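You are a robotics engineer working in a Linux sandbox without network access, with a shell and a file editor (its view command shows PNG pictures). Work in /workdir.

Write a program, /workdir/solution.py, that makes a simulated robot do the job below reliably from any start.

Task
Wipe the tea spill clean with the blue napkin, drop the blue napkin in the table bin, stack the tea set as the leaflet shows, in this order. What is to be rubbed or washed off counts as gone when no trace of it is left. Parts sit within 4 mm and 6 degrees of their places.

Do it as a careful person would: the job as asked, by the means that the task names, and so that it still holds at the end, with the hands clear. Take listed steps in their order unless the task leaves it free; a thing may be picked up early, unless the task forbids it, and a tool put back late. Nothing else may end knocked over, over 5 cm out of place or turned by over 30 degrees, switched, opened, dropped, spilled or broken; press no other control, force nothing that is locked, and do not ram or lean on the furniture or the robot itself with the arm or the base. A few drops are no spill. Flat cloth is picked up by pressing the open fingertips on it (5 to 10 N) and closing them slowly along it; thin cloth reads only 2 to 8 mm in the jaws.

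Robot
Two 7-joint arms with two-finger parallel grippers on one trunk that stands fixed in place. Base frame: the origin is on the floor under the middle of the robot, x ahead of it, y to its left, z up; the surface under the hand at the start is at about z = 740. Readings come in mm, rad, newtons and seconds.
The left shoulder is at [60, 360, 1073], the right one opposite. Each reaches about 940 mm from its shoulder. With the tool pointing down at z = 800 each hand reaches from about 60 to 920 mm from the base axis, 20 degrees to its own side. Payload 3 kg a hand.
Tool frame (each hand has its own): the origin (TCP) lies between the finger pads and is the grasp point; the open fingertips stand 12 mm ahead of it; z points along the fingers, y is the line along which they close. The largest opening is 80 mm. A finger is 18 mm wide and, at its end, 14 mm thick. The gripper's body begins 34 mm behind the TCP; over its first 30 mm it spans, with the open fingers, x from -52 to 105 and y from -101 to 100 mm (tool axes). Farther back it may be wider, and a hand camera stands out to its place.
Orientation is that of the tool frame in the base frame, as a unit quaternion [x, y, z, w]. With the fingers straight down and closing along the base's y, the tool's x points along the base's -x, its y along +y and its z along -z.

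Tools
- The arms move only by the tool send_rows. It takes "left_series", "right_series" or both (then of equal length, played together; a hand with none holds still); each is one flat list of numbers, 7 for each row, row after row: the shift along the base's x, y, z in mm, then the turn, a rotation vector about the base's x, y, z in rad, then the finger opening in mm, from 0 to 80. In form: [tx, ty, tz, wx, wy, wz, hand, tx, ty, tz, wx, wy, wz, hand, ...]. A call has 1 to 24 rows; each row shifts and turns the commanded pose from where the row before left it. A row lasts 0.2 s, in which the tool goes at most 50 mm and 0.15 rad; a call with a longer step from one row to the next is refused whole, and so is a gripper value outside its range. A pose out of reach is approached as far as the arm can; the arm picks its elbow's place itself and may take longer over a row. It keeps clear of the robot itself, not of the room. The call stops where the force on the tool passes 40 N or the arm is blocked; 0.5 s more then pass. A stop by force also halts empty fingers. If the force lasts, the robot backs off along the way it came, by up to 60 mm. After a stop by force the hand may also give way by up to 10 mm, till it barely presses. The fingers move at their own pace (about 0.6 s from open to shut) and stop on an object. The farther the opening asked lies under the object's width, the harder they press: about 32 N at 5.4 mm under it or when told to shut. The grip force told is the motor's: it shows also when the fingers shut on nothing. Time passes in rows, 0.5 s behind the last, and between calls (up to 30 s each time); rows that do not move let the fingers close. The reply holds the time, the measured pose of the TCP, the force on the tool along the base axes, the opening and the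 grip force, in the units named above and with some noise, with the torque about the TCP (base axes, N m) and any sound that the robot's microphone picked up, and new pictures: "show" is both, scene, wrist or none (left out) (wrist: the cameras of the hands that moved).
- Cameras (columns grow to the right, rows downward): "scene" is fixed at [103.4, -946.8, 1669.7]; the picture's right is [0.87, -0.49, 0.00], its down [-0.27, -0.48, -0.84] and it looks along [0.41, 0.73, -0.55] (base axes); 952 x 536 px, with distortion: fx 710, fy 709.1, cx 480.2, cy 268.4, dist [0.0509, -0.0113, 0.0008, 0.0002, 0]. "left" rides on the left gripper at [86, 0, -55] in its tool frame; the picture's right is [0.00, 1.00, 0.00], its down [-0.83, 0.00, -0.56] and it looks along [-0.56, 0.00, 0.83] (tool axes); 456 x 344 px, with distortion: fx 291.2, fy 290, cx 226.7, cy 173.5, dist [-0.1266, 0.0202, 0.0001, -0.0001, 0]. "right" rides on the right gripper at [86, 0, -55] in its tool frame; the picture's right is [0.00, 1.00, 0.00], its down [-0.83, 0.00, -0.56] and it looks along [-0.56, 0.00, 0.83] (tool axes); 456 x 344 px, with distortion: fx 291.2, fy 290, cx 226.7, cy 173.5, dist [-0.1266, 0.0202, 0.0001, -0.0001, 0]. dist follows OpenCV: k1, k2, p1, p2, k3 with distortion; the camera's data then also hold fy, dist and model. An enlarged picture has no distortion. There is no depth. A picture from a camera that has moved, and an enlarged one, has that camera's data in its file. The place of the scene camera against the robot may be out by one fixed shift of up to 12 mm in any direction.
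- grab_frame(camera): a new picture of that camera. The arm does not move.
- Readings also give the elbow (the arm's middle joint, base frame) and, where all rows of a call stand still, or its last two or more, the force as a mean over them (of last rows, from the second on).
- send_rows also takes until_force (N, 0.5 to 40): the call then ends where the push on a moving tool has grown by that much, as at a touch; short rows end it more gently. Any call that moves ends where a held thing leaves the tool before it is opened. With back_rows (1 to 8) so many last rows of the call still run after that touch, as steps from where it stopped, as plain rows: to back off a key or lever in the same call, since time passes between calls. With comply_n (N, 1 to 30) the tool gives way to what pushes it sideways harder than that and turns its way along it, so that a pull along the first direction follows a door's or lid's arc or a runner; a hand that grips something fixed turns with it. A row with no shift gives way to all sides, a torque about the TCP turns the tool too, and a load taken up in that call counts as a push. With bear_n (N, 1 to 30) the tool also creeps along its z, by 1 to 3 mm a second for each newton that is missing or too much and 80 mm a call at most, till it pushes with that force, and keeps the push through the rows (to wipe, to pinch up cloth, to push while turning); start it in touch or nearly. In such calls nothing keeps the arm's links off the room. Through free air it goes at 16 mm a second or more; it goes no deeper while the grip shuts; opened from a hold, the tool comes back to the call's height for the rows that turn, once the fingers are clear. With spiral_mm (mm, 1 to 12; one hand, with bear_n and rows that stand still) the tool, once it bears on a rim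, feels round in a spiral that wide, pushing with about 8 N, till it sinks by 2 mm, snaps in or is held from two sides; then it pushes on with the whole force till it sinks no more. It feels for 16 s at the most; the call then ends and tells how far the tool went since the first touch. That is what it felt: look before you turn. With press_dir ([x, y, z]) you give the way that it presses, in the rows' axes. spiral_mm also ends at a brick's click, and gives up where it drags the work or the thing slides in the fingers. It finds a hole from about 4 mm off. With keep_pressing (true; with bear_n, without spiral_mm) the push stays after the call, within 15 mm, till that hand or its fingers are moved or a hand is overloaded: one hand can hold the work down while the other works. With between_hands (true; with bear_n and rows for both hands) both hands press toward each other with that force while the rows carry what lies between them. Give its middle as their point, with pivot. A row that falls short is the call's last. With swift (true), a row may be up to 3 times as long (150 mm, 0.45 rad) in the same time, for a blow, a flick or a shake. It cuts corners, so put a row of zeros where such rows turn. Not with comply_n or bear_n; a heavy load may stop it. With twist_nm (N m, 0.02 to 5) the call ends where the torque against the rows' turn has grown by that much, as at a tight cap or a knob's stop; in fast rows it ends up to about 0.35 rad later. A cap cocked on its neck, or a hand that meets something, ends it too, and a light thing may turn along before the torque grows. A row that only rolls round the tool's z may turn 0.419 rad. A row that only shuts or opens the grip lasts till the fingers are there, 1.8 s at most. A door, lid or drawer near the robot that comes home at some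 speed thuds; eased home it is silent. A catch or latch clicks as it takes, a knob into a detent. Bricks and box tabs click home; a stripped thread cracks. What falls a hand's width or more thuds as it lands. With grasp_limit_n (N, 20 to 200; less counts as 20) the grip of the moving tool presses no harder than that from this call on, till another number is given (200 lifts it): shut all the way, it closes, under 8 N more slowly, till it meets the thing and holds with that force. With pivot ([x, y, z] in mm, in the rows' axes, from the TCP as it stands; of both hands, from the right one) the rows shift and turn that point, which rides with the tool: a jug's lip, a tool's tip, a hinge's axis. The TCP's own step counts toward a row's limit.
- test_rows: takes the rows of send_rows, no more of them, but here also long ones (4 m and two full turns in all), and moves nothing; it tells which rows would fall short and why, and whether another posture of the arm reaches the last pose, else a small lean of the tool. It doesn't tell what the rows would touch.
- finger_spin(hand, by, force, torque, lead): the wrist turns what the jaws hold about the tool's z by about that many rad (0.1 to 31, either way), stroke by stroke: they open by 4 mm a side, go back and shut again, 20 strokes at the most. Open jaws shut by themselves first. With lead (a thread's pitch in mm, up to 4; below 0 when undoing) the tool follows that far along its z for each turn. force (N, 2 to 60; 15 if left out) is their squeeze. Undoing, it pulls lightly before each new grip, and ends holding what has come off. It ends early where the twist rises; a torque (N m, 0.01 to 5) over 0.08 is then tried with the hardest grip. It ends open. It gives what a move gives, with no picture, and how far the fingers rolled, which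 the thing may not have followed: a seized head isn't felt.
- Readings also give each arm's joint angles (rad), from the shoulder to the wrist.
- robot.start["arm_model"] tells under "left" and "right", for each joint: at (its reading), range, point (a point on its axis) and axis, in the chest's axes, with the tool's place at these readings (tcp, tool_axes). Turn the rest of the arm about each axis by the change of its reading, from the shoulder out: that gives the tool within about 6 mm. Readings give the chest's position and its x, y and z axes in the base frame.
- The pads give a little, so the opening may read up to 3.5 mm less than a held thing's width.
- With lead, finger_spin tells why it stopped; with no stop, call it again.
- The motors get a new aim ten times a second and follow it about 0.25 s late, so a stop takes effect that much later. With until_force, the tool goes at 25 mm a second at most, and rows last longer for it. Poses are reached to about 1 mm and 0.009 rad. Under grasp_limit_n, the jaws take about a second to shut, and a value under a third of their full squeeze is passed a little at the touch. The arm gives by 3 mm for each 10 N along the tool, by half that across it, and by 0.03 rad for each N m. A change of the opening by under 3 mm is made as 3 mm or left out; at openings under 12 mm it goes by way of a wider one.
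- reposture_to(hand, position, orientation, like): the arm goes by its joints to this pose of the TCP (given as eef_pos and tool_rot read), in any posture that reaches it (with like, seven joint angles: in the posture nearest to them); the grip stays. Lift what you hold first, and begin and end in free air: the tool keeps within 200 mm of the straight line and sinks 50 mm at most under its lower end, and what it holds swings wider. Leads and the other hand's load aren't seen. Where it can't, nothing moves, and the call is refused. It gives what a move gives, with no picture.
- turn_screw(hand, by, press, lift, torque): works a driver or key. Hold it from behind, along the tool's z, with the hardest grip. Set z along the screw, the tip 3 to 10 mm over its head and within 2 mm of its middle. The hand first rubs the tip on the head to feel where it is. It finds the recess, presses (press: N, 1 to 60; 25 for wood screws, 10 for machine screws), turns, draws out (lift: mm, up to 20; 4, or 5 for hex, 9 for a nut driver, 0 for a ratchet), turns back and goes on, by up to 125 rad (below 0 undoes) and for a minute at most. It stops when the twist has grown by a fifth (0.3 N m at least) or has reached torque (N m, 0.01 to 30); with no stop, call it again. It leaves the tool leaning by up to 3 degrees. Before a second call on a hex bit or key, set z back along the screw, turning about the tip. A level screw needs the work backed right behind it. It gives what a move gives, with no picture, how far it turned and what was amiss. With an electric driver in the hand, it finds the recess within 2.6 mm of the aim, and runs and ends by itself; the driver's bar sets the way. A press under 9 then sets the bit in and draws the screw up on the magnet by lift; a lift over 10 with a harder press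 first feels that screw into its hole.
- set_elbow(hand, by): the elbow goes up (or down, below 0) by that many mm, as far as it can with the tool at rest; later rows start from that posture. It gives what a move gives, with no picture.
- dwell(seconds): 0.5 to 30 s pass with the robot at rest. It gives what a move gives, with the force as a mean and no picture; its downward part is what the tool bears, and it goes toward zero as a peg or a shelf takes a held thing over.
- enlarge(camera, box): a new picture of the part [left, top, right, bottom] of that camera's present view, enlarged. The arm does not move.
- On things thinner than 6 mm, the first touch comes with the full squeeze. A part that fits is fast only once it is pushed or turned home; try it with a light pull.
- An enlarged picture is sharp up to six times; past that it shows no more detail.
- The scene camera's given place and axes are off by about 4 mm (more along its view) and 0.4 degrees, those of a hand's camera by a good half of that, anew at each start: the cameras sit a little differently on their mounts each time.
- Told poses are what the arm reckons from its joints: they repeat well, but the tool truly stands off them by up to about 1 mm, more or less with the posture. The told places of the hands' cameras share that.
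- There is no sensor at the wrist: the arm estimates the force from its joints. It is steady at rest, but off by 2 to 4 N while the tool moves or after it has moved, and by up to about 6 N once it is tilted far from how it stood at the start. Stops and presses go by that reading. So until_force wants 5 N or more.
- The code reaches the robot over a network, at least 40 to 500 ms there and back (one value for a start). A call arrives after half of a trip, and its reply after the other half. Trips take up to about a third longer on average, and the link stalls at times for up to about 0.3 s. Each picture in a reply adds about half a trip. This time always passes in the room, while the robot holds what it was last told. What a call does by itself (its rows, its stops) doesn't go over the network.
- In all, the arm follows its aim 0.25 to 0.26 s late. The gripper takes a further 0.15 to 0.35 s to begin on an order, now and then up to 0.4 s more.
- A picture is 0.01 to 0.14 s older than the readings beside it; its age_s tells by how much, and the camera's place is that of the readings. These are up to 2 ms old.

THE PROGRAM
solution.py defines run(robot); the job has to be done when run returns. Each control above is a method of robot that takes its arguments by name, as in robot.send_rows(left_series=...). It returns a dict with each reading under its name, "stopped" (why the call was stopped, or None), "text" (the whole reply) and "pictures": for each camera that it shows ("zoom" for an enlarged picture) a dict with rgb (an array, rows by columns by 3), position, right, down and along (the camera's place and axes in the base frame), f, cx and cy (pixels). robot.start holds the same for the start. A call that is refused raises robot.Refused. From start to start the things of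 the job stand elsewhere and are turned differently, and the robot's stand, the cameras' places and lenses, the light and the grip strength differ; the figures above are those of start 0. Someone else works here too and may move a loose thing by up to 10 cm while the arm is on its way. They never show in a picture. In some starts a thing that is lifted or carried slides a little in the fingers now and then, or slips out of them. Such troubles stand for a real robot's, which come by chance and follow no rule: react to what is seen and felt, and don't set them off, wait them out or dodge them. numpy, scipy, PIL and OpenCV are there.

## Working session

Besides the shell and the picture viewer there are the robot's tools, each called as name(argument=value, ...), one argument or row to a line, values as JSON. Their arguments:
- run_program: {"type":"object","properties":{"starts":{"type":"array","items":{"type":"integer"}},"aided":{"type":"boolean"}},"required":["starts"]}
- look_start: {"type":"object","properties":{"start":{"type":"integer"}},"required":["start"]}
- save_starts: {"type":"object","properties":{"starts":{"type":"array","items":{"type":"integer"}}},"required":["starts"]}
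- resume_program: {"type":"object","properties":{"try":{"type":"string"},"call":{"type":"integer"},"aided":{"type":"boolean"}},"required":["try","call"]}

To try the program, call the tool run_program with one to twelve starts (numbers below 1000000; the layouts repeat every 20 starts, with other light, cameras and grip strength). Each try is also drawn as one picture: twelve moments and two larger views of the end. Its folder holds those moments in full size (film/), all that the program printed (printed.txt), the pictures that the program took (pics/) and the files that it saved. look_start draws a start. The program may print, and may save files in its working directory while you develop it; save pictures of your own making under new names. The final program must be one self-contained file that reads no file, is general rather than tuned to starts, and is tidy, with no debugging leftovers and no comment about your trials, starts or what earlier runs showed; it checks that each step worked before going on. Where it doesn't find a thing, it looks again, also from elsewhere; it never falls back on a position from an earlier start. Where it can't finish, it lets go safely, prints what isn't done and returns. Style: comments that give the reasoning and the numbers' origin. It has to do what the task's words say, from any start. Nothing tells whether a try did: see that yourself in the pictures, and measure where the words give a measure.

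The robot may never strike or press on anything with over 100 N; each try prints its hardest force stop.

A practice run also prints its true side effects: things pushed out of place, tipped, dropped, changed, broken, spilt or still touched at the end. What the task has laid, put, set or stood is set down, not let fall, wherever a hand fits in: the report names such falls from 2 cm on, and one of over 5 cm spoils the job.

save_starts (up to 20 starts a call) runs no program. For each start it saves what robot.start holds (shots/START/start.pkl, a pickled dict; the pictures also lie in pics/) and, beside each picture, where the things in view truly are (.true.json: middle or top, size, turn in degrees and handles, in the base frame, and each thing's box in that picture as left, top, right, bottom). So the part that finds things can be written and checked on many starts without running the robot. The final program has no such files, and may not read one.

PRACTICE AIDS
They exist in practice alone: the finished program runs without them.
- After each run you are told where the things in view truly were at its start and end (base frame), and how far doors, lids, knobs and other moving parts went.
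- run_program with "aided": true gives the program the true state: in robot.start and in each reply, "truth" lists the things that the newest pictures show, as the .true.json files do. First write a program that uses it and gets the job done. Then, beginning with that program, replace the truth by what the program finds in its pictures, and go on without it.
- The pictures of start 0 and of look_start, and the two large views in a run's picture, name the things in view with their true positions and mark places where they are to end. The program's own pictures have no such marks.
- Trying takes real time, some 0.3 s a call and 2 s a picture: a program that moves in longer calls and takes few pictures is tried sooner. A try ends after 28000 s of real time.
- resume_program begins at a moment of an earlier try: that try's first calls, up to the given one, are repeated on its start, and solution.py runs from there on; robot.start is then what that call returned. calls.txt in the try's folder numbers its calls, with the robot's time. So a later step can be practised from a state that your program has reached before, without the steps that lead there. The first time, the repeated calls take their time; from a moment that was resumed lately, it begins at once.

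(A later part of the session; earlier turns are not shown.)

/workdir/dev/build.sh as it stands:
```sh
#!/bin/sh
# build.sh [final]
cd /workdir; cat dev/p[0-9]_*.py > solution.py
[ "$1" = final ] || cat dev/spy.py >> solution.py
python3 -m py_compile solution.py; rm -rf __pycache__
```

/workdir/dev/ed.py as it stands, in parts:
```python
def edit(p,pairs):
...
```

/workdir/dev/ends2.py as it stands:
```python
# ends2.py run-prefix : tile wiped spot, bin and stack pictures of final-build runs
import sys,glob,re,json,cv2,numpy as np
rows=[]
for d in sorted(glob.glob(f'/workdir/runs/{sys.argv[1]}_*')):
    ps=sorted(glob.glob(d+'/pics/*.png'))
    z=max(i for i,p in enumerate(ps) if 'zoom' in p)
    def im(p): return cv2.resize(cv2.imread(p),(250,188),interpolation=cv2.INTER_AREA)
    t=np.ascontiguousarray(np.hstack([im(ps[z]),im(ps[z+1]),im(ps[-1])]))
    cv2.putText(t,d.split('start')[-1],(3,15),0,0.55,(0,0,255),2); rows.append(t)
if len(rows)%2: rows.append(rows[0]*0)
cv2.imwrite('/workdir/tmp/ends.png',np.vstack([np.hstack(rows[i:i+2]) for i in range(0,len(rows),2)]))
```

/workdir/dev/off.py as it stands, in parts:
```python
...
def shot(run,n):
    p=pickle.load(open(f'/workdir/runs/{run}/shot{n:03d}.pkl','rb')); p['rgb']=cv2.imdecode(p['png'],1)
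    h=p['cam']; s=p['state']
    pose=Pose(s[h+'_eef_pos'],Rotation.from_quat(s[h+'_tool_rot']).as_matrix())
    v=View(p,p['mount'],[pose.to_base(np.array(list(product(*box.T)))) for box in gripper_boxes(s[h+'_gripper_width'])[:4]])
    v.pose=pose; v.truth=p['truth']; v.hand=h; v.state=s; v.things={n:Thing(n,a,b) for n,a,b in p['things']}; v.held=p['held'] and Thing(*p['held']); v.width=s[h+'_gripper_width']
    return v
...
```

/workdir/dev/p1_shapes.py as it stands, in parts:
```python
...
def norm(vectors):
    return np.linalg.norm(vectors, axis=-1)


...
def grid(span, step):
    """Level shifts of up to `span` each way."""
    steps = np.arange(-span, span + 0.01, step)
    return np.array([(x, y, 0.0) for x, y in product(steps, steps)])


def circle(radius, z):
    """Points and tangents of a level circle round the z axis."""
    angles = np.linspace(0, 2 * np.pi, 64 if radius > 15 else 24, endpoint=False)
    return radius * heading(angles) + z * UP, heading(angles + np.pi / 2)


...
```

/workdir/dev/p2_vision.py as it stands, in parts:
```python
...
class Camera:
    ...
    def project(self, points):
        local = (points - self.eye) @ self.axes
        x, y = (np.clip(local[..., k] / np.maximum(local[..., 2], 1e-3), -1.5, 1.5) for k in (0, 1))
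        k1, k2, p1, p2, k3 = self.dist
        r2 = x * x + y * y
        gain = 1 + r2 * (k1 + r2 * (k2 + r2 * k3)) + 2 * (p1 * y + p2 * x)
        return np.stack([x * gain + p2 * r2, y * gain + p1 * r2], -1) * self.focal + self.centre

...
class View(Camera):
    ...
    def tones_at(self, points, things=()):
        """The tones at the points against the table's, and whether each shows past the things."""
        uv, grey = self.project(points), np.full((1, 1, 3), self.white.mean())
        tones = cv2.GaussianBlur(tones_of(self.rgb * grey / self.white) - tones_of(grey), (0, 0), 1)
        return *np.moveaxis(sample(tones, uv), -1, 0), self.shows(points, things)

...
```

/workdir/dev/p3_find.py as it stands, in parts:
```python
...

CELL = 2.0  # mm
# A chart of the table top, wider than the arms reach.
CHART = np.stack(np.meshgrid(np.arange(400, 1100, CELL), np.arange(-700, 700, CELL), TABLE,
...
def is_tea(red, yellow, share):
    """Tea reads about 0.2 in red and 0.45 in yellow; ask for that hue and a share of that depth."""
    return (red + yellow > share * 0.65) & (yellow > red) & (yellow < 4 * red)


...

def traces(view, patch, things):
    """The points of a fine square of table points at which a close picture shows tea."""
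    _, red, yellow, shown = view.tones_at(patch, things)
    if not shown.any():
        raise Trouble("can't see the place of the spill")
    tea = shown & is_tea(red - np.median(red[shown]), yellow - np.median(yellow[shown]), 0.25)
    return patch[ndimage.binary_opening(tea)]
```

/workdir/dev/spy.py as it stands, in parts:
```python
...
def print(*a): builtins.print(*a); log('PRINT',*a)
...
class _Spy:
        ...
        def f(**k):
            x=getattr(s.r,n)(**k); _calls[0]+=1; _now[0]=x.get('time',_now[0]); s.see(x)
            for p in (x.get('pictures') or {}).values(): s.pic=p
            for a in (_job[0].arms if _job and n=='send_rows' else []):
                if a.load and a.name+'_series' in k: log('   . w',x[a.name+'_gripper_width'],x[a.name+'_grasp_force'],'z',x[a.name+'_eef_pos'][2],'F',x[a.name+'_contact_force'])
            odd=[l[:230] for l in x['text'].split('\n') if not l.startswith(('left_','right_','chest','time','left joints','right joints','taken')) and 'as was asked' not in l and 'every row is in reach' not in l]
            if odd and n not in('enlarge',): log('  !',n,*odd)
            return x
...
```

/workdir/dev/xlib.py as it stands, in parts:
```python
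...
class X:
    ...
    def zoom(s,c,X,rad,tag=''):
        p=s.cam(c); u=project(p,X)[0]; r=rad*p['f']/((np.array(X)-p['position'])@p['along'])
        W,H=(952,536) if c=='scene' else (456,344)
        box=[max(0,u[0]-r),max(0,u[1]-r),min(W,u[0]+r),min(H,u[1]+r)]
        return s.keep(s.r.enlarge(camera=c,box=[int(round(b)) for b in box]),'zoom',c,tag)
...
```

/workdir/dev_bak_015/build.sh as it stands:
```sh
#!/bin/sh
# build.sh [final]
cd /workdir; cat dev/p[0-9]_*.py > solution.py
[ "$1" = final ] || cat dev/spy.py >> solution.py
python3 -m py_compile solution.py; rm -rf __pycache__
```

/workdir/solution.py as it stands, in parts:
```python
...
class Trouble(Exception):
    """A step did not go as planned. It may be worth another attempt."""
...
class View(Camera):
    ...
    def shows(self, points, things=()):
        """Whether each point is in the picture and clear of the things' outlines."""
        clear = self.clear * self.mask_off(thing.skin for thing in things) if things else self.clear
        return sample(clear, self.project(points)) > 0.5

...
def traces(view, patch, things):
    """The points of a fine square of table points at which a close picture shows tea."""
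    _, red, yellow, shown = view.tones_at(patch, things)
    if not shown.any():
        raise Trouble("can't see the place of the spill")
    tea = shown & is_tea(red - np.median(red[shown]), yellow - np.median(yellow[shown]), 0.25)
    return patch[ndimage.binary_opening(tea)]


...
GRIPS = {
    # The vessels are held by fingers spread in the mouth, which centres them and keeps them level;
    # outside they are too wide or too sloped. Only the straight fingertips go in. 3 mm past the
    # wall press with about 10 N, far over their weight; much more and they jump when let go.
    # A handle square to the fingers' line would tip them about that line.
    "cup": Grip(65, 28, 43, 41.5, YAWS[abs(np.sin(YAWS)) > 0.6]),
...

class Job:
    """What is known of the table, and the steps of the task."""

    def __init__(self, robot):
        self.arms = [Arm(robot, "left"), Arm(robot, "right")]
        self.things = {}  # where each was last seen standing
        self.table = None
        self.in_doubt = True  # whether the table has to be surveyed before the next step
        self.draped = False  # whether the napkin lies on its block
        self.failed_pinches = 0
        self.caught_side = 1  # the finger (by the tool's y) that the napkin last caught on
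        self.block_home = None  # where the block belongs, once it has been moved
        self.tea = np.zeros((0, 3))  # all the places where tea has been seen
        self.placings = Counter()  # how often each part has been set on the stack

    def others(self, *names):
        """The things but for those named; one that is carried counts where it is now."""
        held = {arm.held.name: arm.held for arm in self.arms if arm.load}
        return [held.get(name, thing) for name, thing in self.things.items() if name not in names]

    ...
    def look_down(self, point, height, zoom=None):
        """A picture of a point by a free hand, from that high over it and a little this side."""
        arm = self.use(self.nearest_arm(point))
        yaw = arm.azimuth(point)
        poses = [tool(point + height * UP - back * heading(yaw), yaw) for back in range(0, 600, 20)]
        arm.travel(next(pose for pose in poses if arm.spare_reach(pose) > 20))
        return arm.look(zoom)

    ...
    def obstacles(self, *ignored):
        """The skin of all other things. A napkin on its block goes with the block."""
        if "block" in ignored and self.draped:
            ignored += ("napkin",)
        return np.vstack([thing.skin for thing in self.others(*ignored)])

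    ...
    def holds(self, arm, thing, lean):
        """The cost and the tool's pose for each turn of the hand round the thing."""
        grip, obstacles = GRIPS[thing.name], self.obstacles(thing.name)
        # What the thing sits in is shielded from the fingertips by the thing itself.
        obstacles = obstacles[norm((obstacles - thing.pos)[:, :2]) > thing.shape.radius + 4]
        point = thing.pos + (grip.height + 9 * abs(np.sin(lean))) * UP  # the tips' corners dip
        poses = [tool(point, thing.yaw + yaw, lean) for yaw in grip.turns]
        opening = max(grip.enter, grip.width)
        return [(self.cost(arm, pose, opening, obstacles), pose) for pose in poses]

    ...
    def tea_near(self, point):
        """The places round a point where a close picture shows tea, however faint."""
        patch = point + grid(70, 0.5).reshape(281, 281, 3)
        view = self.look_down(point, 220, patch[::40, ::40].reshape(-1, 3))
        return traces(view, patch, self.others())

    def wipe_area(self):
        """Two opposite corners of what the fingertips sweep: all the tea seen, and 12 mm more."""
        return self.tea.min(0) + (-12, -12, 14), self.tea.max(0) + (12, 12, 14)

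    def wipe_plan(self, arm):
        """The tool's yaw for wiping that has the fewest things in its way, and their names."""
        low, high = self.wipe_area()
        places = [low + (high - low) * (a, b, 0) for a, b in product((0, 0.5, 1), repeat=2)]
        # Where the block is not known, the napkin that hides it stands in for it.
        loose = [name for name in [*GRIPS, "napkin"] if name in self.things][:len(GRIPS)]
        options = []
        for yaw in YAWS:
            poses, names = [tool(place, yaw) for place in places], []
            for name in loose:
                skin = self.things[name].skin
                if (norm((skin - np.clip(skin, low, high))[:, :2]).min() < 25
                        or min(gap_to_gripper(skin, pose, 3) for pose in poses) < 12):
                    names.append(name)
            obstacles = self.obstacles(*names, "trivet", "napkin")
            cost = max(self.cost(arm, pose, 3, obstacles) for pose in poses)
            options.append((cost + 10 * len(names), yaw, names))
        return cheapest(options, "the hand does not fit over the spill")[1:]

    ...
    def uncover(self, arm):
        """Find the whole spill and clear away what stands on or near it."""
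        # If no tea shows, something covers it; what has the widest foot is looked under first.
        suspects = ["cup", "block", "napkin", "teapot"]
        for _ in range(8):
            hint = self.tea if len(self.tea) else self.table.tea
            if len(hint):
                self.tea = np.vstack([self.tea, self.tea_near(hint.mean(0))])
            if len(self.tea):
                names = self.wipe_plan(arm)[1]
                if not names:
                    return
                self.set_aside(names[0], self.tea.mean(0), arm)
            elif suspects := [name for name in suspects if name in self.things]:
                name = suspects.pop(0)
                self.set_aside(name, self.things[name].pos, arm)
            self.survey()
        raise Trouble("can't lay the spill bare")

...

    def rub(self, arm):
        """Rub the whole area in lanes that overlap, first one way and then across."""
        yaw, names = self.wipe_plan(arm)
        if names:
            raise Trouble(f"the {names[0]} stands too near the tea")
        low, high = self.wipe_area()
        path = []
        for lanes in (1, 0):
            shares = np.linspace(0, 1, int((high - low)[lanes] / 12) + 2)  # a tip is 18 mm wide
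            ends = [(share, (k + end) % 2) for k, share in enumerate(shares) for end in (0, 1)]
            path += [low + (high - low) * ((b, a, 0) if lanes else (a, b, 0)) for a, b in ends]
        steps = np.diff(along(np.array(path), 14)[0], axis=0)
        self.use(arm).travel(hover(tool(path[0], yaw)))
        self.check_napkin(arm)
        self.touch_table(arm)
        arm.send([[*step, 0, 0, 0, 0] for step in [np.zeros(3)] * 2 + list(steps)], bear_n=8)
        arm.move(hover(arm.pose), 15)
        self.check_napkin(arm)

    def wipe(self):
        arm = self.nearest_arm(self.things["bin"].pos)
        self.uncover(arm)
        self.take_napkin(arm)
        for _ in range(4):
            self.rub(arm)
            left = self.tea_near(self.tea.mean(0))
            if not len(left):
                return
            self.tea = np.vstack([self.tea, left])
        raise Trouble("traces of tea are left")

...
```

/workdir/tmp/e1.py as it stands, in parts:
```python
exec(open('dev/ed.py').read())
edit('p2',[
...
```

View /workdir/tmp/a237.png

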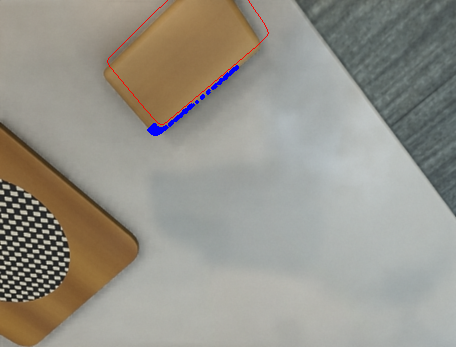

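```bash
cd /workdir && mv dev/tile.py dev/sheet.py && cat > dev/tile.py <<'EOF'
import cv2,numpy as np
def tile(ims,path,cols=4):
    h=max(i.shape[0] for i in ims); w=max(i.shape[1] for i in ims)
    ims=[np.pad(i,((0,h-i.shape[0]),(0,w-i.shape[1]),(0,0))) for i in ims]
    while len(ims)%cols: ims.append(ims[0]*0)
    cv2.imwrite(path,np.vstack([np.hstack(ims[i:i+cols]) for i in range(0,len(ims),cols)]))
EOF
cat dev/ed.py; python - <<'EOF'
exec(open('dev/ed.py').read())
edit('p3',[('''    return patch[ndimage.binary_opening(tea)]
''','''    # Wood has the colour of tea and may stand off its noted place, so what joins it is wood too.
    wooden = [thing for thing in things if thing.name in ("block", "trivet")]
    wood = ndimage.binary_propagation(view.shows(patch) & ~view.shows(patch, wooden), mask=tea)
    return patch[ndimage.binary_opening(tea & ~wood)]
''')])
edit('p5',[
('''        grip, obstacles = GRIPS[thing.name], self.obstacles(thing.name)
''','''        grip, obstacles = GRIPS[thing.name], self.obstacles(thing.name, "napkin")  # cloth gives way
'''),
('''    def wipe_area(self):
        """Two opposite corners of what the fingertips sweep: all the tea seen, and 12 mm more."""
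        return self.tea.min(0) + (-12, -12, 14), self.tea.max(0) + (12, 12, 14)

    def wipe_plan(self, arm):
        """The tool's yaw for wiping that has the fewest things in its way, and their names."""
        low, high = self.wipe_area()
''','''    def wipe_plan(self, arm, tea):
        """The tool's yaw for wiping that has the fewest things in its way, and their names."""
        low, high = wipe_area(tea)
'''),
('''class Job:
''','''def wipe_area(tea):
    """Two opposite corners of what the fingertips sweep: all of the tea, and 12 mm more."""
    return tea.min(0) + (-12, -12, 14), tea.max(0) + (12, 12, 14)


class Job:
'''),
('names = self.wipe_plan(arm)[1]','names = self.wipe_plan(arm, self.tea)[1]'),
('def rub(self, arm):','def rub(self, arm, tea):'),
('''        yaw, names = self.wipe_plan(arm)
''','''        yaw, names = self.wipe_plan(arm, tea)
'''),
('''        low, high = self.wipe_area()
        path''','''        low, high = wipe_area(tea)
        path'''),
('''        for _ in range(4):
            self.rub(arm)
            left = self.tea_near(self.tea.mean(0))
            if not len(left):
                return
            self.tea = np.vstack([self.tea, left])
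''','''        tea = self.tea
        for _ in range(4):
            self.rub(arm, tea)
            left = self.tea_near(self.tea.mean(0))
            if not len(left):
                return
            tea = np.vstack([tea, left])
'''),
('# all the places where tea has been seen','# the places that the spill was found to cover'),
])
EOF
dev/build.sh final; awk 'length>100' solution.py; python tmp/a237.py; python dev/ends2.py 037
```

```text
def edit(p,pairs):
    import glob
    p=glob.glob('/workdir/dev/'+p+'*')[0]; s=open(p).read()
    for x in pairs:
        if len(x)==2:
            assert x[0] in s,(p,x[0]); s=s.replace(x[0],x[1],1)
        else:
            i=s.index(x[0]); j=s.index(x[1],i+1); s=s[:i]+x[2]+s[j:]
    open(p,'w').write(s)
block seen [580.5 143.3 740. ] -186.48022453269326
napkin before [614.2 268.9 740. ] -186.72864894490806 True
(580, 140) 0  
(580, 120) 3650 [555. 155. 740.] [635.5 170.5 740. ]
(600, 140) 0  
(600, 120) 3650 [555. 155. 740.] [635.5 170.5 740. ]Traceback (most recent call last):
  File "/workdir/dev/ends2.py", line 8, in <module>
    t=np.ascontiguousarray(np.hstack([im(ps[z]),im(ps[z+1]),im(ps[-1])]))
                                                   ~~^^^^^
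IndexError: list index out of range
```

View /workdir/tmp/ends.png

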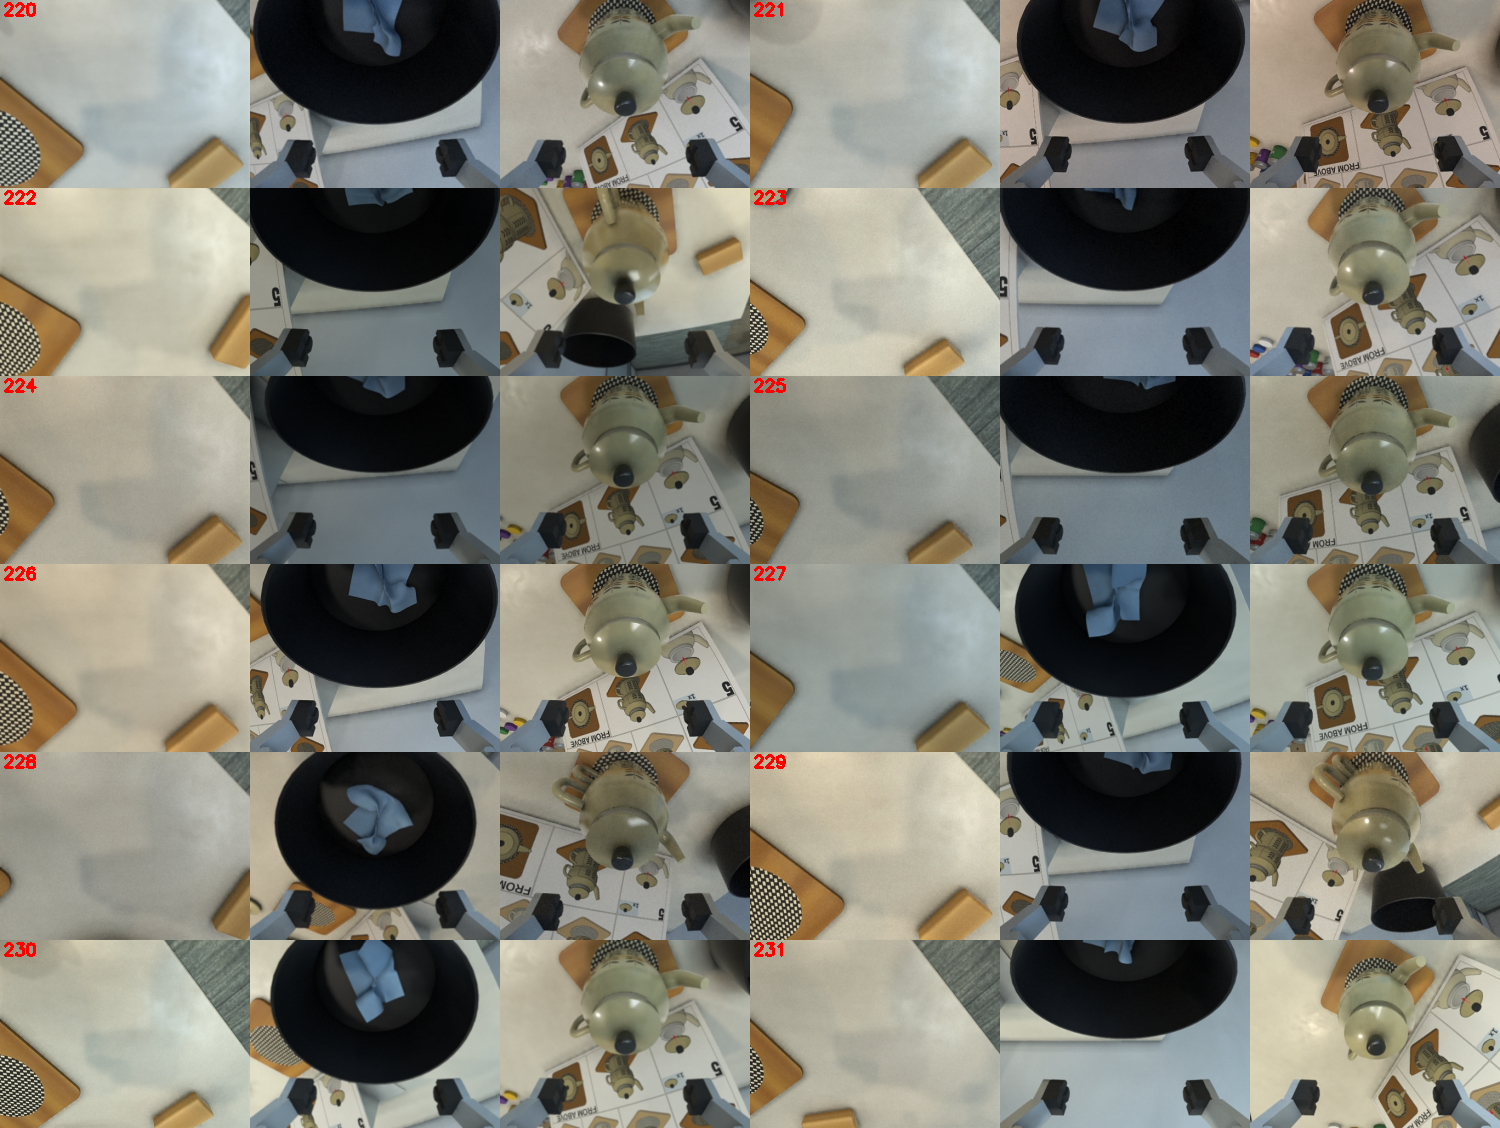

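```bash
cd /workdir && sed -i 's/im(ps\[z+1\])/im(ps[min(z+1,len(ps)-1)])/; s/(250,188)/(212,160)/' dev/ends2.py && python dev/ends2.py 037 && cat > tmp/cmp_tr.py <<'EOF'
import sys; sys.dont_write_bytecode=True; sys.path.insert(0,'/workdir/dev')
from off import *
import re
from multiprocessing import Pool
def old(view,patch,things):
    _, red, yellow, shown = view.tones_at(patch, things)
    tea = shown & is_tea(red - np.median(red[shown]), yellow - np.median(yellow[shown]), 0.25)
    return patch[ndimage.binary_opening(tea)]
def one(d):
    run=d.split('/')[-2]; log=open(d).read(); out=[]
    pts=[np.array(m.split(),float) for m in re.findall(r'tea_near \[([^\]]*)\]',log)]
    zs=[int(f[-7:-4]) for f in sorted(glob.glob(f'/workdir/runs/{run}/shot*.pkl')) if 'dist' not in pickle.load(open(f,'rb'))]
    for p,n in zip(pts[::-1],zs[::-1]):
        v=shot(run,n); things=[t for t in v.things.values()]
        patch=p+grid(70,0.5).reshape(281,281,3)
        out.append((run,n,len(old(v,patch,things)),len(traces(v,patch,things))))
    return out
ds=[d for d in sorted(glob.glob('/workdir/runs/*/log.txt')) if int(d.split('/')[-2][:3])>=17]
R=[r for o in Pool(8).map(one,ds) for r in o]
print(len(ds),'runs',len(R),'pictures',sum(r[2]>0 for r in R),'with tea')
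for r in R:
    if r[2]!=r[3]: print(r)
EOF
python tmp/cmp_tr.py
```

```text
76 runs 145 pictures 93 with tea
('021_start118', 17, 51, 0)
('033_start154', 23, 15, 0)
('035_start18', 17, 11, 0)
```

View /workdir/tmp/ends.png

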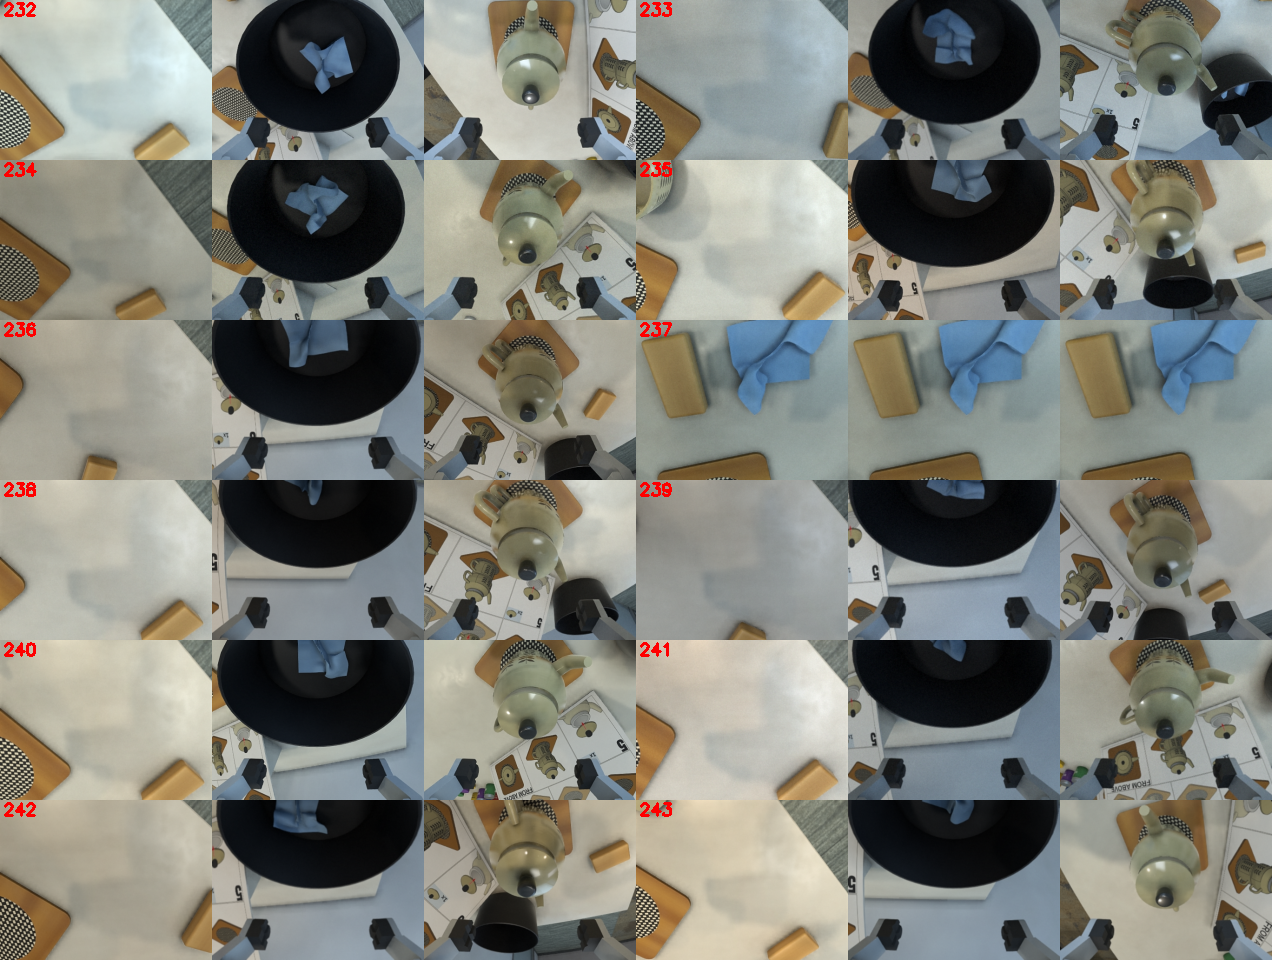

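```bash
cd /workdir && cat > tmp/cmp2.py <<'EOF'
import sys; sys.dont_write_bytecode=True; sys.path.insert(0,'/workdir/dev')
from off import *
import re
def old(view,patch,things):
    _, red, yellow, shown = view.tones_at(patch, things)
    tea = shown & is_tea(red - np.median(red[shown]), yellow - np.median(yellow[shown]), 0.25)
    return patch[ndimage.binary_opening(tea)]
ims=[]
for run,k in [('021_start118',17),('033_start154',23),('035_start18',17)]:
    log=open(f'/workdir/runs/{run}/log.txt').read()
    pts=[np.array(m.split(),float) for m in re.findall(r'tea_near \[([^\]]*)\]',log)]
    zs=[int(f[-7:-4]) for f in sorted(glob.glob(f'/workdir/runs/{run}/shot*.pkl')) if 'dist' not in pickle.load(open(f,'rb'))]
    for p,n in zip(pts[::-1],zs[::-1]):
        if n!=k: continue
        v=shot(run,n); t=old(v,p+grid(70,0.5).reshape(281,281,3),list(v.things.values()))
        im=v.rgb[...,::-1].copy()
        for u in v.project(t): cv2.circle(im,tuple(np.int32(u)),1,(255,0,0))
        ims.append(im)
    print(run,'\n'.join(l for l in log.split('\n') if re.search('rub|pts|PRINT',l))[:1500])
tile(ims,'/workdir/tmp/cmp2.png',3)
EOF
python tmp/cmp2.py
```

```text
021_start118  24   23.8    = () draped True tea 127pts [616. 116. 740.]..[644. 136. 740.]
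 24   23.8     look_down [630.2 126.  740. ] 220 64pts [560.2  56.  740. ]..[700.2 196.  740. ]
 30   37.4     = 2988pts [611.7 113.5 740. ]..[649.2 149.5 740. ]  cpu 0.1
 69   98.3      = () draped True tea 128pts [616. 116. 740.]..[644. 136. 740.]
 69   98.3     look_down [630.3 126.7 740. ] 220 64pts [560.3  56.7 740. ]..[700.3 196.7 740. ]
 75  106.9     = 2998pts [611.3 113.7 740. ]..[648.8 149.2 740. ]  cpu 0.1
 85  129.3   rub left
 96  162.4    look_down [630.3 126.7 740. ] 220 64pts [560.3  56.7 740. ]..[700.3 196.7 740. ]
103  174.6    = 51pts [693.3  69.7 740. ]..[700.3  71.7 740. ]  cpu 0.1
103  174.6   rub left
119  237.8    look_down [630.8 126.2 740. ] 220 64pts [560.8  56.2 740. ]..[700.8 196.2 740. ]
126  250.2    = 0pts   cpu 0.1
148  289.0  PRINT Trying to stack the tea set: the trivet is not where it should be
165  316.3    = () draped False tea 0pts 
287  507.0  PRINT Done.
033_start154  24   21.0    = () draped True tea 19pts [620. 214. 740.]..[638. 220. 740.]
 24   21.0     look_down [629.5 217.6 740. ] 220 64pts [559.5 147.6 740. ]..[699.5 287.6 740. ]
 30   33.8     = 505pts [612.  212.6 740. ]..[645.  221.1 740. ]  cpu 0.1
 69   92.5      = () draped True tea 14pts [624. 216. 740.]..[640. 218. 740.]
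 69   92.5     look_down [629.1 216.4 740. ] 220 64pts [559.1 146.4 740. ]..[699.1 286.4 740. ]
 75  101.2     = 515pts [611.6 211.9 740. ]..[644.6 220.9 740. ]  cpu 0.1
109  147.1      = () draped True tea 126pts [616. 214. 740.]..[644. 234. 740.]
109  147.1     look_down [629.1 216.3 740. ] 220 64pts [559.1 146.3 740. ]..[699.1 286.3 740. ]
115  155.8     = 2964pts [611.1 212.3 740. ]..[648.1 249.3 740. ]  cpu 0.1
125  184.1   rub left
136  216.3    look_down [629.3 223.2 740. ] 220 64pts [559.3 153.2 740. ]..[699.3 293.2 740. ]
143  229.4    = 15pts [696.8 207.7 740. ]..[699.3 209.7 740. ]  cpu 0.1
143  229.4   rub left
157  280.6    look_down [629.6 223.2 740. ] 220 64pts [559.6 153.2 740. ]..[699.6 293.2 740. ]
164  292.2    = 0pts   cpu 0.1
205  353.3  PRINT Trying to stack the tea set: the trivet is not where it should be
220  371.5    = () draped False tea 0pts 
368  602.0  PRINT Done.
035_start18  24   21.2    = () draped True tea 132pts [616. 116. 740.]..[644. 136. 740.]
 24   21.2     look_down [629.9 126.6 740. ] 220 64pts [559.9  56.6 740. ]..[699.9 196.6 740. ]
 30   34.7     = 2949pts [610.4 113.6 740. ]..[647.4 149.1 740. ]  cpu 0.1
 69   91.6      = () draped True tea 136pts [616. 116. 740.]..[644. 136. 740.]
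 69   91.6     look_down [629.1 126.5 740. ] 220 64pts [559.1  56.5 740. ]..[699.1 196.5 740. ]
 75  100.3     = 2958pts [610.6 113.5 740. ]..[647.6 149.  740. ]  cpu 0.1
 85  128.9   rub left
 95  160.0    look_down [629.  126.4 740. ] 220 64pts [559.   56.4 740. ]..[699.  196.4 740. ]
102  172.1    = 8pts [697.5  70.9 740. ]..[699.   71.9 740. ]  cpu 0.1
102  172.1   rub left
118  234.7    look_down [629.1 126.4 740. ] 220 64pts [559.1  56.4 740. ]..[699.1 196.4 740. ]
125  246.9    = 0pts   cpu 0.1
129  258.6  PRINT Trying to drop the napkin in the bin: forced
156  302.6    = () draped False tea 0pts 
187  358.6  PRINT Done.
```

View /workdir/tmp/cmp2.png

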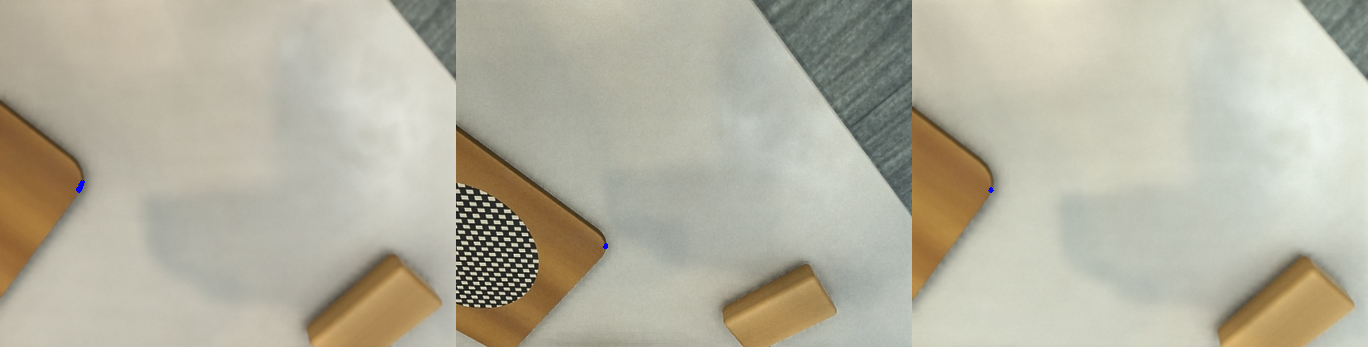

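```bash
cd /workdir && python - <<'EOF'
import glob,cv2,sys,numpy as np
sys.dont_write_bytecode=True; sys.path.insert(0,'dev')
from tile import tile
ims=[]
for d in ('036_start223','037_start238'):
    zs=sorted(glob.glob(f'runs/{d}/pics/*zoom.png'))[4:]
    print(d,[z.split('/')[-1] for z in zs])
    for z in zs[-3:]:
        i=cv2.imread(z); cv2.putText(i,d[-3:]+' '+z.split('/')[-1],(3,15),0,0.5,(0,0,255),2); ims.append(i)
tile(ims,'tmp/cmp2.png',3)
EOF
grep -l "trivet is not where" runs/*/printed.txt | while read f; do d=$(dirname $f); echo $d rubs $(grep -c " rub " $d/log.txt 2>/dev/null); done; echo; for d in runs/0[23]*; do [ -f $d/log.txt ] && n=$(grep -c " rub " $d/log.txt) && [ $n -gt 1 ] && echo $d $n; done
```

```text
036_start223 ['080_zoom.png', '116_zoom.png', '145_zoom.png']
037_start238 ['034_zoom.png', '090_zoom.png', '125_zoom.png', '153_zoom.png']
runs/021_start118 rubs 2
runs/033_start154 rubs 2
runs/036_start223 rubs
runs/037_start238 rubs

runs/021_start118 2
runs/033_start154 2
runs/035_start18 2
```

View /workdir/tmp/cmp2.png

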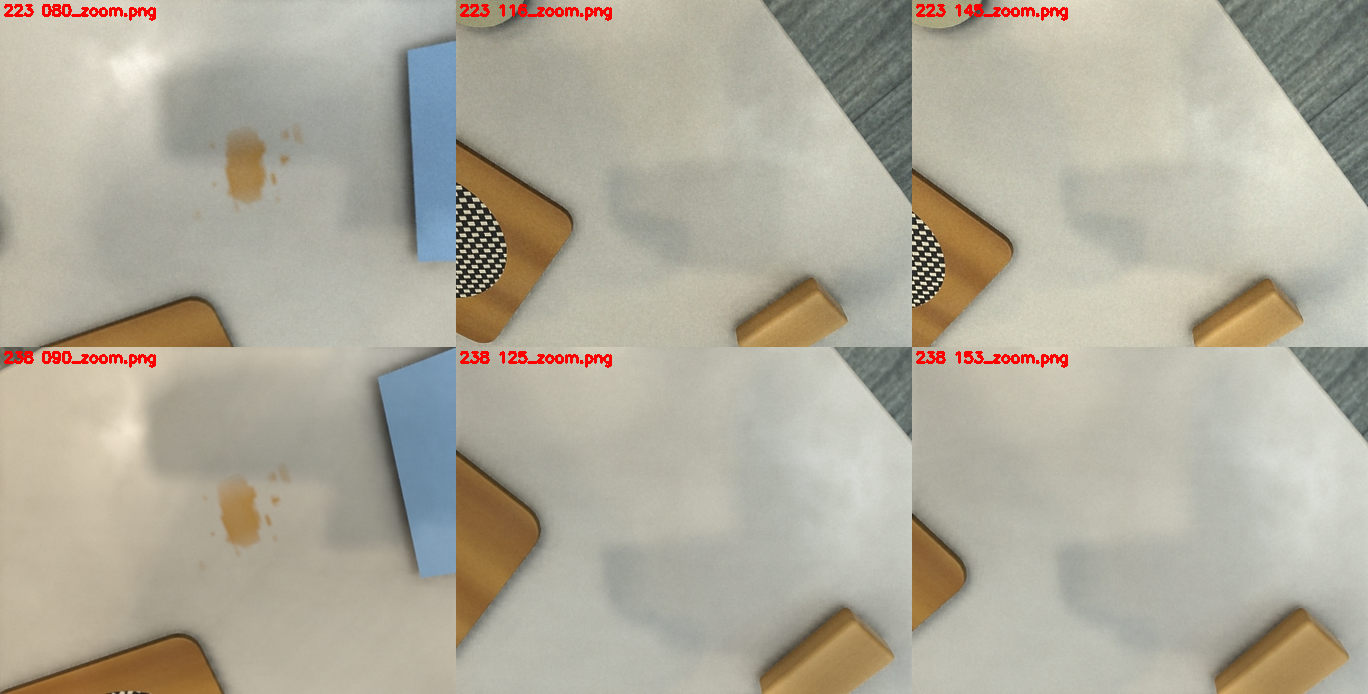

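```bash
cd /workdir && python - <<'EOF'
exec(open('dev/ed.py').read())
p='/workdir/dev/p3_find.py'; s=open(p).read(); i=s.index('def traces('); tail=s[s.index('    return patch[ndimage.binary_opening(tea & ~wood)]\n'):].split('\n',1)[1]
s=s[:i]+'''def traces(view, point, things):
    """The table points within `SPLASH` of a point at which a close picture shows tea."""
    square = grid(100, 0.5).reshape(401, 401, 3)
    patch, near = point + square, abs(square).max(2) <= SPLASH
    _, red, yellow, shown = view.tones_at(patch, things)
    if not shown[near].any():
        raise Trouble("can't see the place of the spill")
    tea = shown & is_tea(*(tone - np.median(tone[shown & near]) for tone in (red, yellow)), 0.25)
    # Wood has the colour of tea and may stand off its noted place, so what joins it is wood too.
    wooden = [thing for thing in things if thing.name in ("block", "trivet")]
    wood = ndimage.binary_propagation(view.shows(patch) & ~view.shows(patch, wooden), mask=tea)
    return patch[ndimage.binary_opening(tea & ~wood) & near]
'''+tail
s=s.replace('CELL = 2.0  # mm\n','SPLASH = 70.0  # how far round a spill to look for drops: twice as far as it is long\nCELL = 2.0  # mm\n')
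open(p,'w').write(s)
edit('p5',[('''        patch = point + grid(70, 0.5).reshape(281, 281, 3)
        view = self.look_down(point, 220, patch[::40, ::40].reshape(-1, 3))
        return traces(view, patch, self.others())
''','''        return traces(self.look_down(point, 220, point + grid(SPLASH, 20)), point, self.others())
''')])
EOF
dev/build.sh final; awk 'length>100' solution.py
cat > tmp/faint.py <<'EOF'
import sys; sys.dont_write_bytecode=True; sys.path.insert(0,'/workdir/dev')
from off import *
import re
from multiprocessing import Pool
def m(v,p):
    patch=p+grid(60,0.5).reshape(241,241,3); _,r,y,sh=v.tones_at(patch)
    t=r+y; t=t-cv2.medianBlur(np.uint8(np.clip((t-np.median(t))*400+100,0,255)),71).astype(float)/400+0.25-np.median(t)
    return t
def one(d):
    run=d.split('/')[-2]; log=open(d).read(); out=[]
    if 'PRINT Done' not in log: return None
    pts=[np.array(x.split(),float) for x in re.findall(r'tea_near \[([^\]]*)\]',log)]
    zs=[int(f[-7:-4]) for f in sorted(glob.glob(f'/workdir/runs/{run}/shot*.pkl')) if 'dist' not in pickle.load(open(f,'rb'))]
    if len(pts)<2: return None
    res=[(shot(run,n),p) for p,n in zip(pts[::-1],zs[::-1])]
    tr=[traces(v,p,list(v.things.values())) for v,p in res]
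    k=next(i for i,t in enumerate(tr) if len(t)>500); c=tr[k].mean(0)
    return run,[len(t) for t in tr[::-1]],m(res[k][0],c),m(res[0][0],c),tr[k].min(0)-c,tr[k].max(0)-c
ds=[d for d in sorted(glob.glob('/workdir/runs/*/log.txt')) if int(d.split('/')[-2][:3])>=20]
R=[r for r in Pool(8).map(one,ds) if r]
print(len(R),[r[1] for r in R if r[1][-1] or any(0<x<400 for x in r[1])])
print('extent low',np.min([r[4] for r in R],0),np.max([r[4] for r in R],0),'high',np.min([r[5] for r in R],0),np.max([r[5] for r in R],0))
def show(t,g):
    im=cv2.cvtColor(np.uint8(np.clip(128+t*g,0,255)),cv2.COLOR_GRAY2BGR); im=cv2.resize(im,None,fx=1.5,fy=1.5)
    lo=np.max([r[4] for r in R],0)-12; hi=np.min([r[5] for r in R],0)+12
    cv2.rectangle(im,tuple(np.int32((lo[1::-1]+60)*3)),tuple(np.int32((hi[1::-1]+60)*3)),(0,0,255)); return im
B=np.array([r[2] for r in R]);A=np.array([r[3] for r in R])
tile([show(B.mean(0),3000),show(A.mean(0),3000),show(np.array([cv2.GaussianBlur(a,(0,0),1.5) for a in A]).max(0)-.02,1500)],'/workdir/tmp/cmp2.png',3)
EOF
python tmp/faint.py
```

```text
39 []
extent low [-19.  -13.6   0. ] [-18.  -12.8   0. ] high [18.2 22.3  0. ] [19.3 29.8  0. ]
```

View /workdir/tmp/cmp2.png

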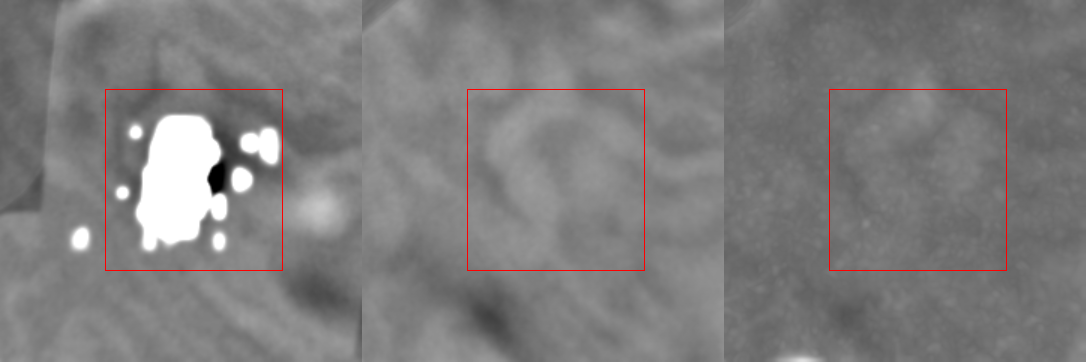

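```bash
cd /workdir && python - <<'EOF'
import json,glob
for f in glob.glob('shots/0/**/*.true.json',recursive=True)[:3]:
    d=json.load(open(f)); d=d if isinstance(d,list) else d.get('things',d)
    print([t for t in d if 'spill' in str(t)][:1])
EOF
cat >> tmp/faint.py <<'EOF'
G=lambda a:cv2.GaussianBlur(a,(0,0),1.5)
i,j=int(238/1.5),int(80/1.5)
pk=np.array([G(b)[i-5:i+6,j-5:j+6].max() for b in B]); pa=np.array([G(a)[i-5:i+6,j-5:j+6].max() for a in A])
np.set_printoptions(precision=3)
print('droplet before',np.percentile(pk,[0,50,100]),'after',np.percentile(pa,[0,50,100]),'main blob',np.median([G(b)[110:130,110:130].max() for b in B]))
print('after, max anywhere within 45 mm',np.percentile([G(a)[30:210,30:210].max() for a in A],[0,50,90,100]))
def raw(run):
    zs=[int(f[-7:-4]) for f in sorted(glob.glob(f'/workdir/runs/{run}/shot*.pkl')) if 'dist' not in pickle.load(open(f,'rb'))]
    p=np.array(re.findall(r'tea_near \[([^\]]*)\]',open(f'/workdir/runs/{run}/log.txt').read())[-1].split(),float)
    l,r,y,_=shot(run,zs[-1]).tones_at(p+grid(60,0.5).reshape(241,241,3)); return l-np.median(l),r+y-np.median(r+y)
Q=np.array([raw(r[0]) for r in R])
tile([show(Q[:,0].mean(0),1500),show(Q[:,1].mean(0),3000)]+[show(G(Q[k,1]),1500) for k in (0,7,14,21,28,35)],'/workdir/tmp/cmp2.png',4)
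EOF
python tmp/faint.py
```

```text
[{'name': 'tea spill', 'centre': [630.0, 125.0, 740.0], 'size': [90.0, 60.0, 1.0], 'yaw': 0.0, 'tilt': 0, 'foot_top_z': [740.0, 741.0], 'box': [435, 325, 456, 337]}]
[{'name': 'tea spill', 'centre': [630.0, 125.0, 740.0], 'size': [90.0, 60.0, 1.0], 'yaw': 0.0, 'tilt': 0, 'foot_top_z': [740.0, 741.0], 'box': [377, 126, 424, 153]}]
[{'name': 'tea spill', 'centre': [630.0, 125.0, 740.0], 'size': [90.0, 60.0, 1.0], 'yaw': 0.0, 'tilt': 0, 'foot_top_z': [740.0, 741.0], 'box': [102, 87, 140, 115]}]
39 []
extent low [-19.  -13.6   0. ] [-18.  -12.8   0. ] high [18.2 22.3  0. ] [19.3 29.8  0. ]
droplet before [0.078 0.089 0.101] after [-0.007  0.005  0.013] main blob 0.5209796103469329
after, max anywhere within 45 mm [0.014 0.019 0.026 0.031]
```

View /workdir/tmp/cmp2.png

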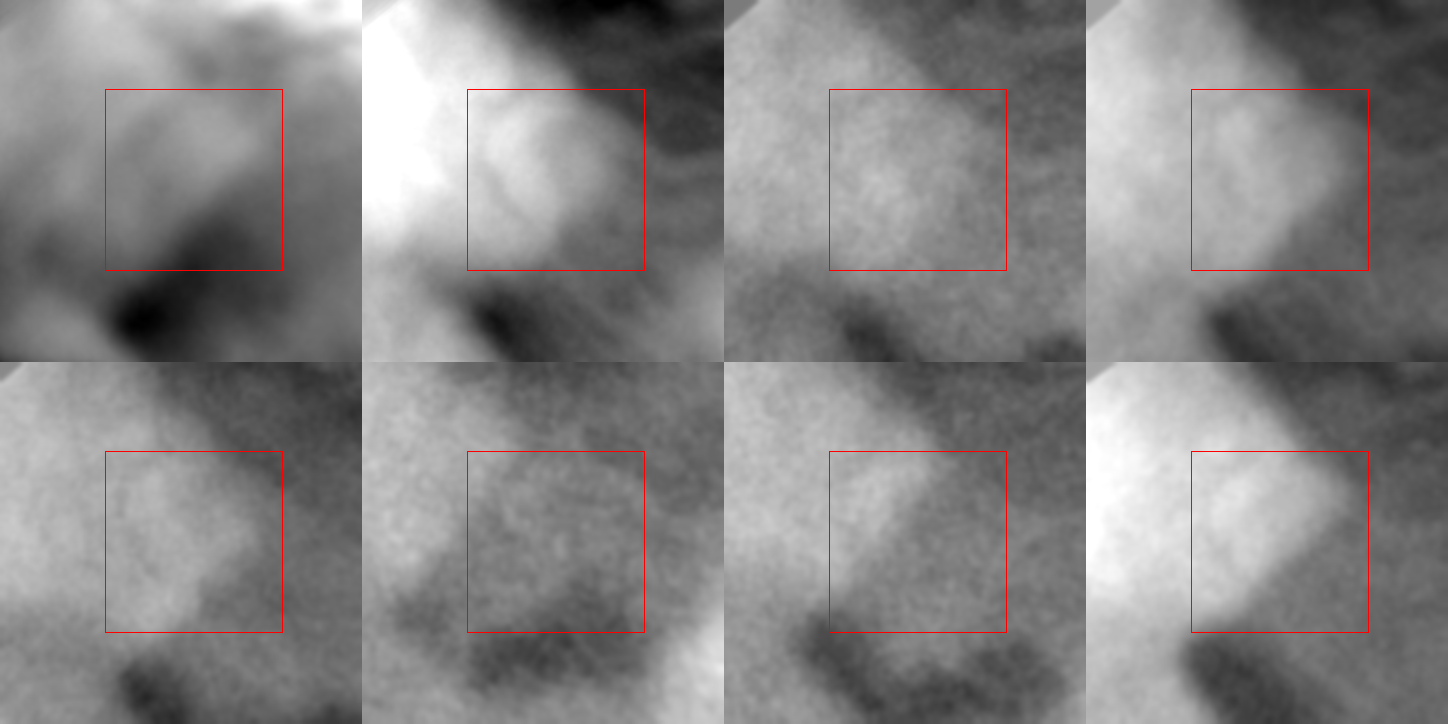

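```bash
cd /workdir && cat > tmp/faint2.py <<'EOF'
import sys; sys.dont_write_bytecode=True; sys.path.insert(0,'/workdir/dev')
from off import *
import re
from multiprocessing import Pool
sq=grid(70,0.5).reshape(281,281,3)
def one(d):
    run=d.split('/')[-2]; log=open(d).read(); out=[]
    pts=[np.array(x.split(),float) for x in re.findall(r'tea_near \[([^\]]*)\]',log)]
    zs=[int(f[-7:-4]) for f in sorted(glob.glob(f'/workdir/runs/{run}/shot*.pkl')) if 'dist' not in pickle.load(open(f,'rb'))]
    for p,n in zip(pts[::-1],zs[::-1]):
        v=shot(run,n); things=list(v.things.values()); patch=p+sq
        l,r,y,sh=v.tones_at(patch,things); tr=traces(v,p,things)
        c=np.array([630,round((p[1]-25)/50)*50+26.5,740])
        f=lambda t:ndimage.white_tophat(ndimage.gaussian_filter(t,1.5),17)
        a=f(r+y); b=f(-l)
        rel=patch-c; drop=norm(rel-(19.5,-33.5,0))<5
        spill=((abs(rel[...,0])<27)&(rel[...,1]>-25)&(rel[...,1]<38)|drop)&(len(tr)>0)
        out_=sh&~spill; s=np.minimum(a,2*b)
        k=np.unravel_index((s*out_).argmax(),a.shape)
        out.append((run,n,len(tr),a[drop].max() if len(tr) and sh[drop].all() else np.nan,b[drop].max() if len(tr) and sh[drop].all() else np.nan,a[out_].max(),s[k],patch[k]))
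    return out
ds=[d for d in sorted(glob.glob('/workdir/runs/*/log.txt')) if int(d.split('/')[-2][:3])>=17]
R=[r for o in Pool(8).map(one,ds) for r in o]
np.set_printoptions(precision=3)
for k,nm in((3,'drop tint'),(4,'drop dark'),(5,'false tint'),(6,'false both')): print(nm,np.nanpercentile([r[k] for r in R],[0,5,50,90,97,100]))
ims=[]
for r in sorted(R,key=lambda r:-r[6])[:8]:
    v=shot(r[0],r[1]); im=v.rgb[...,::-1].copy(); cv2.circle(im,tuple(np.int32(v.project(r[7]))),9,(0,0,255)); cv2.putText(im,f'{r[0]} {r[6]:.3f}',(3,15),0,.6,(0,0,255),2); ims.append(cv2.resize(im,None,fx=.7,fy=.7))
tile(ims,'/workdir/tmp/cmp2.png',4)
EOF
python tmp/faint2.py
```

```text
drop tint [0.073 0.076 0.086 0.094 0.097 0.098]
drop dark [0.038 0.044 0.052 0.059 0.066 0.138]
false tint [0.01  0.015 0.028 0.073 0.333 0.54 ]
false both [0.01  0.012 0.026 0.072 0.322 0.486]
```

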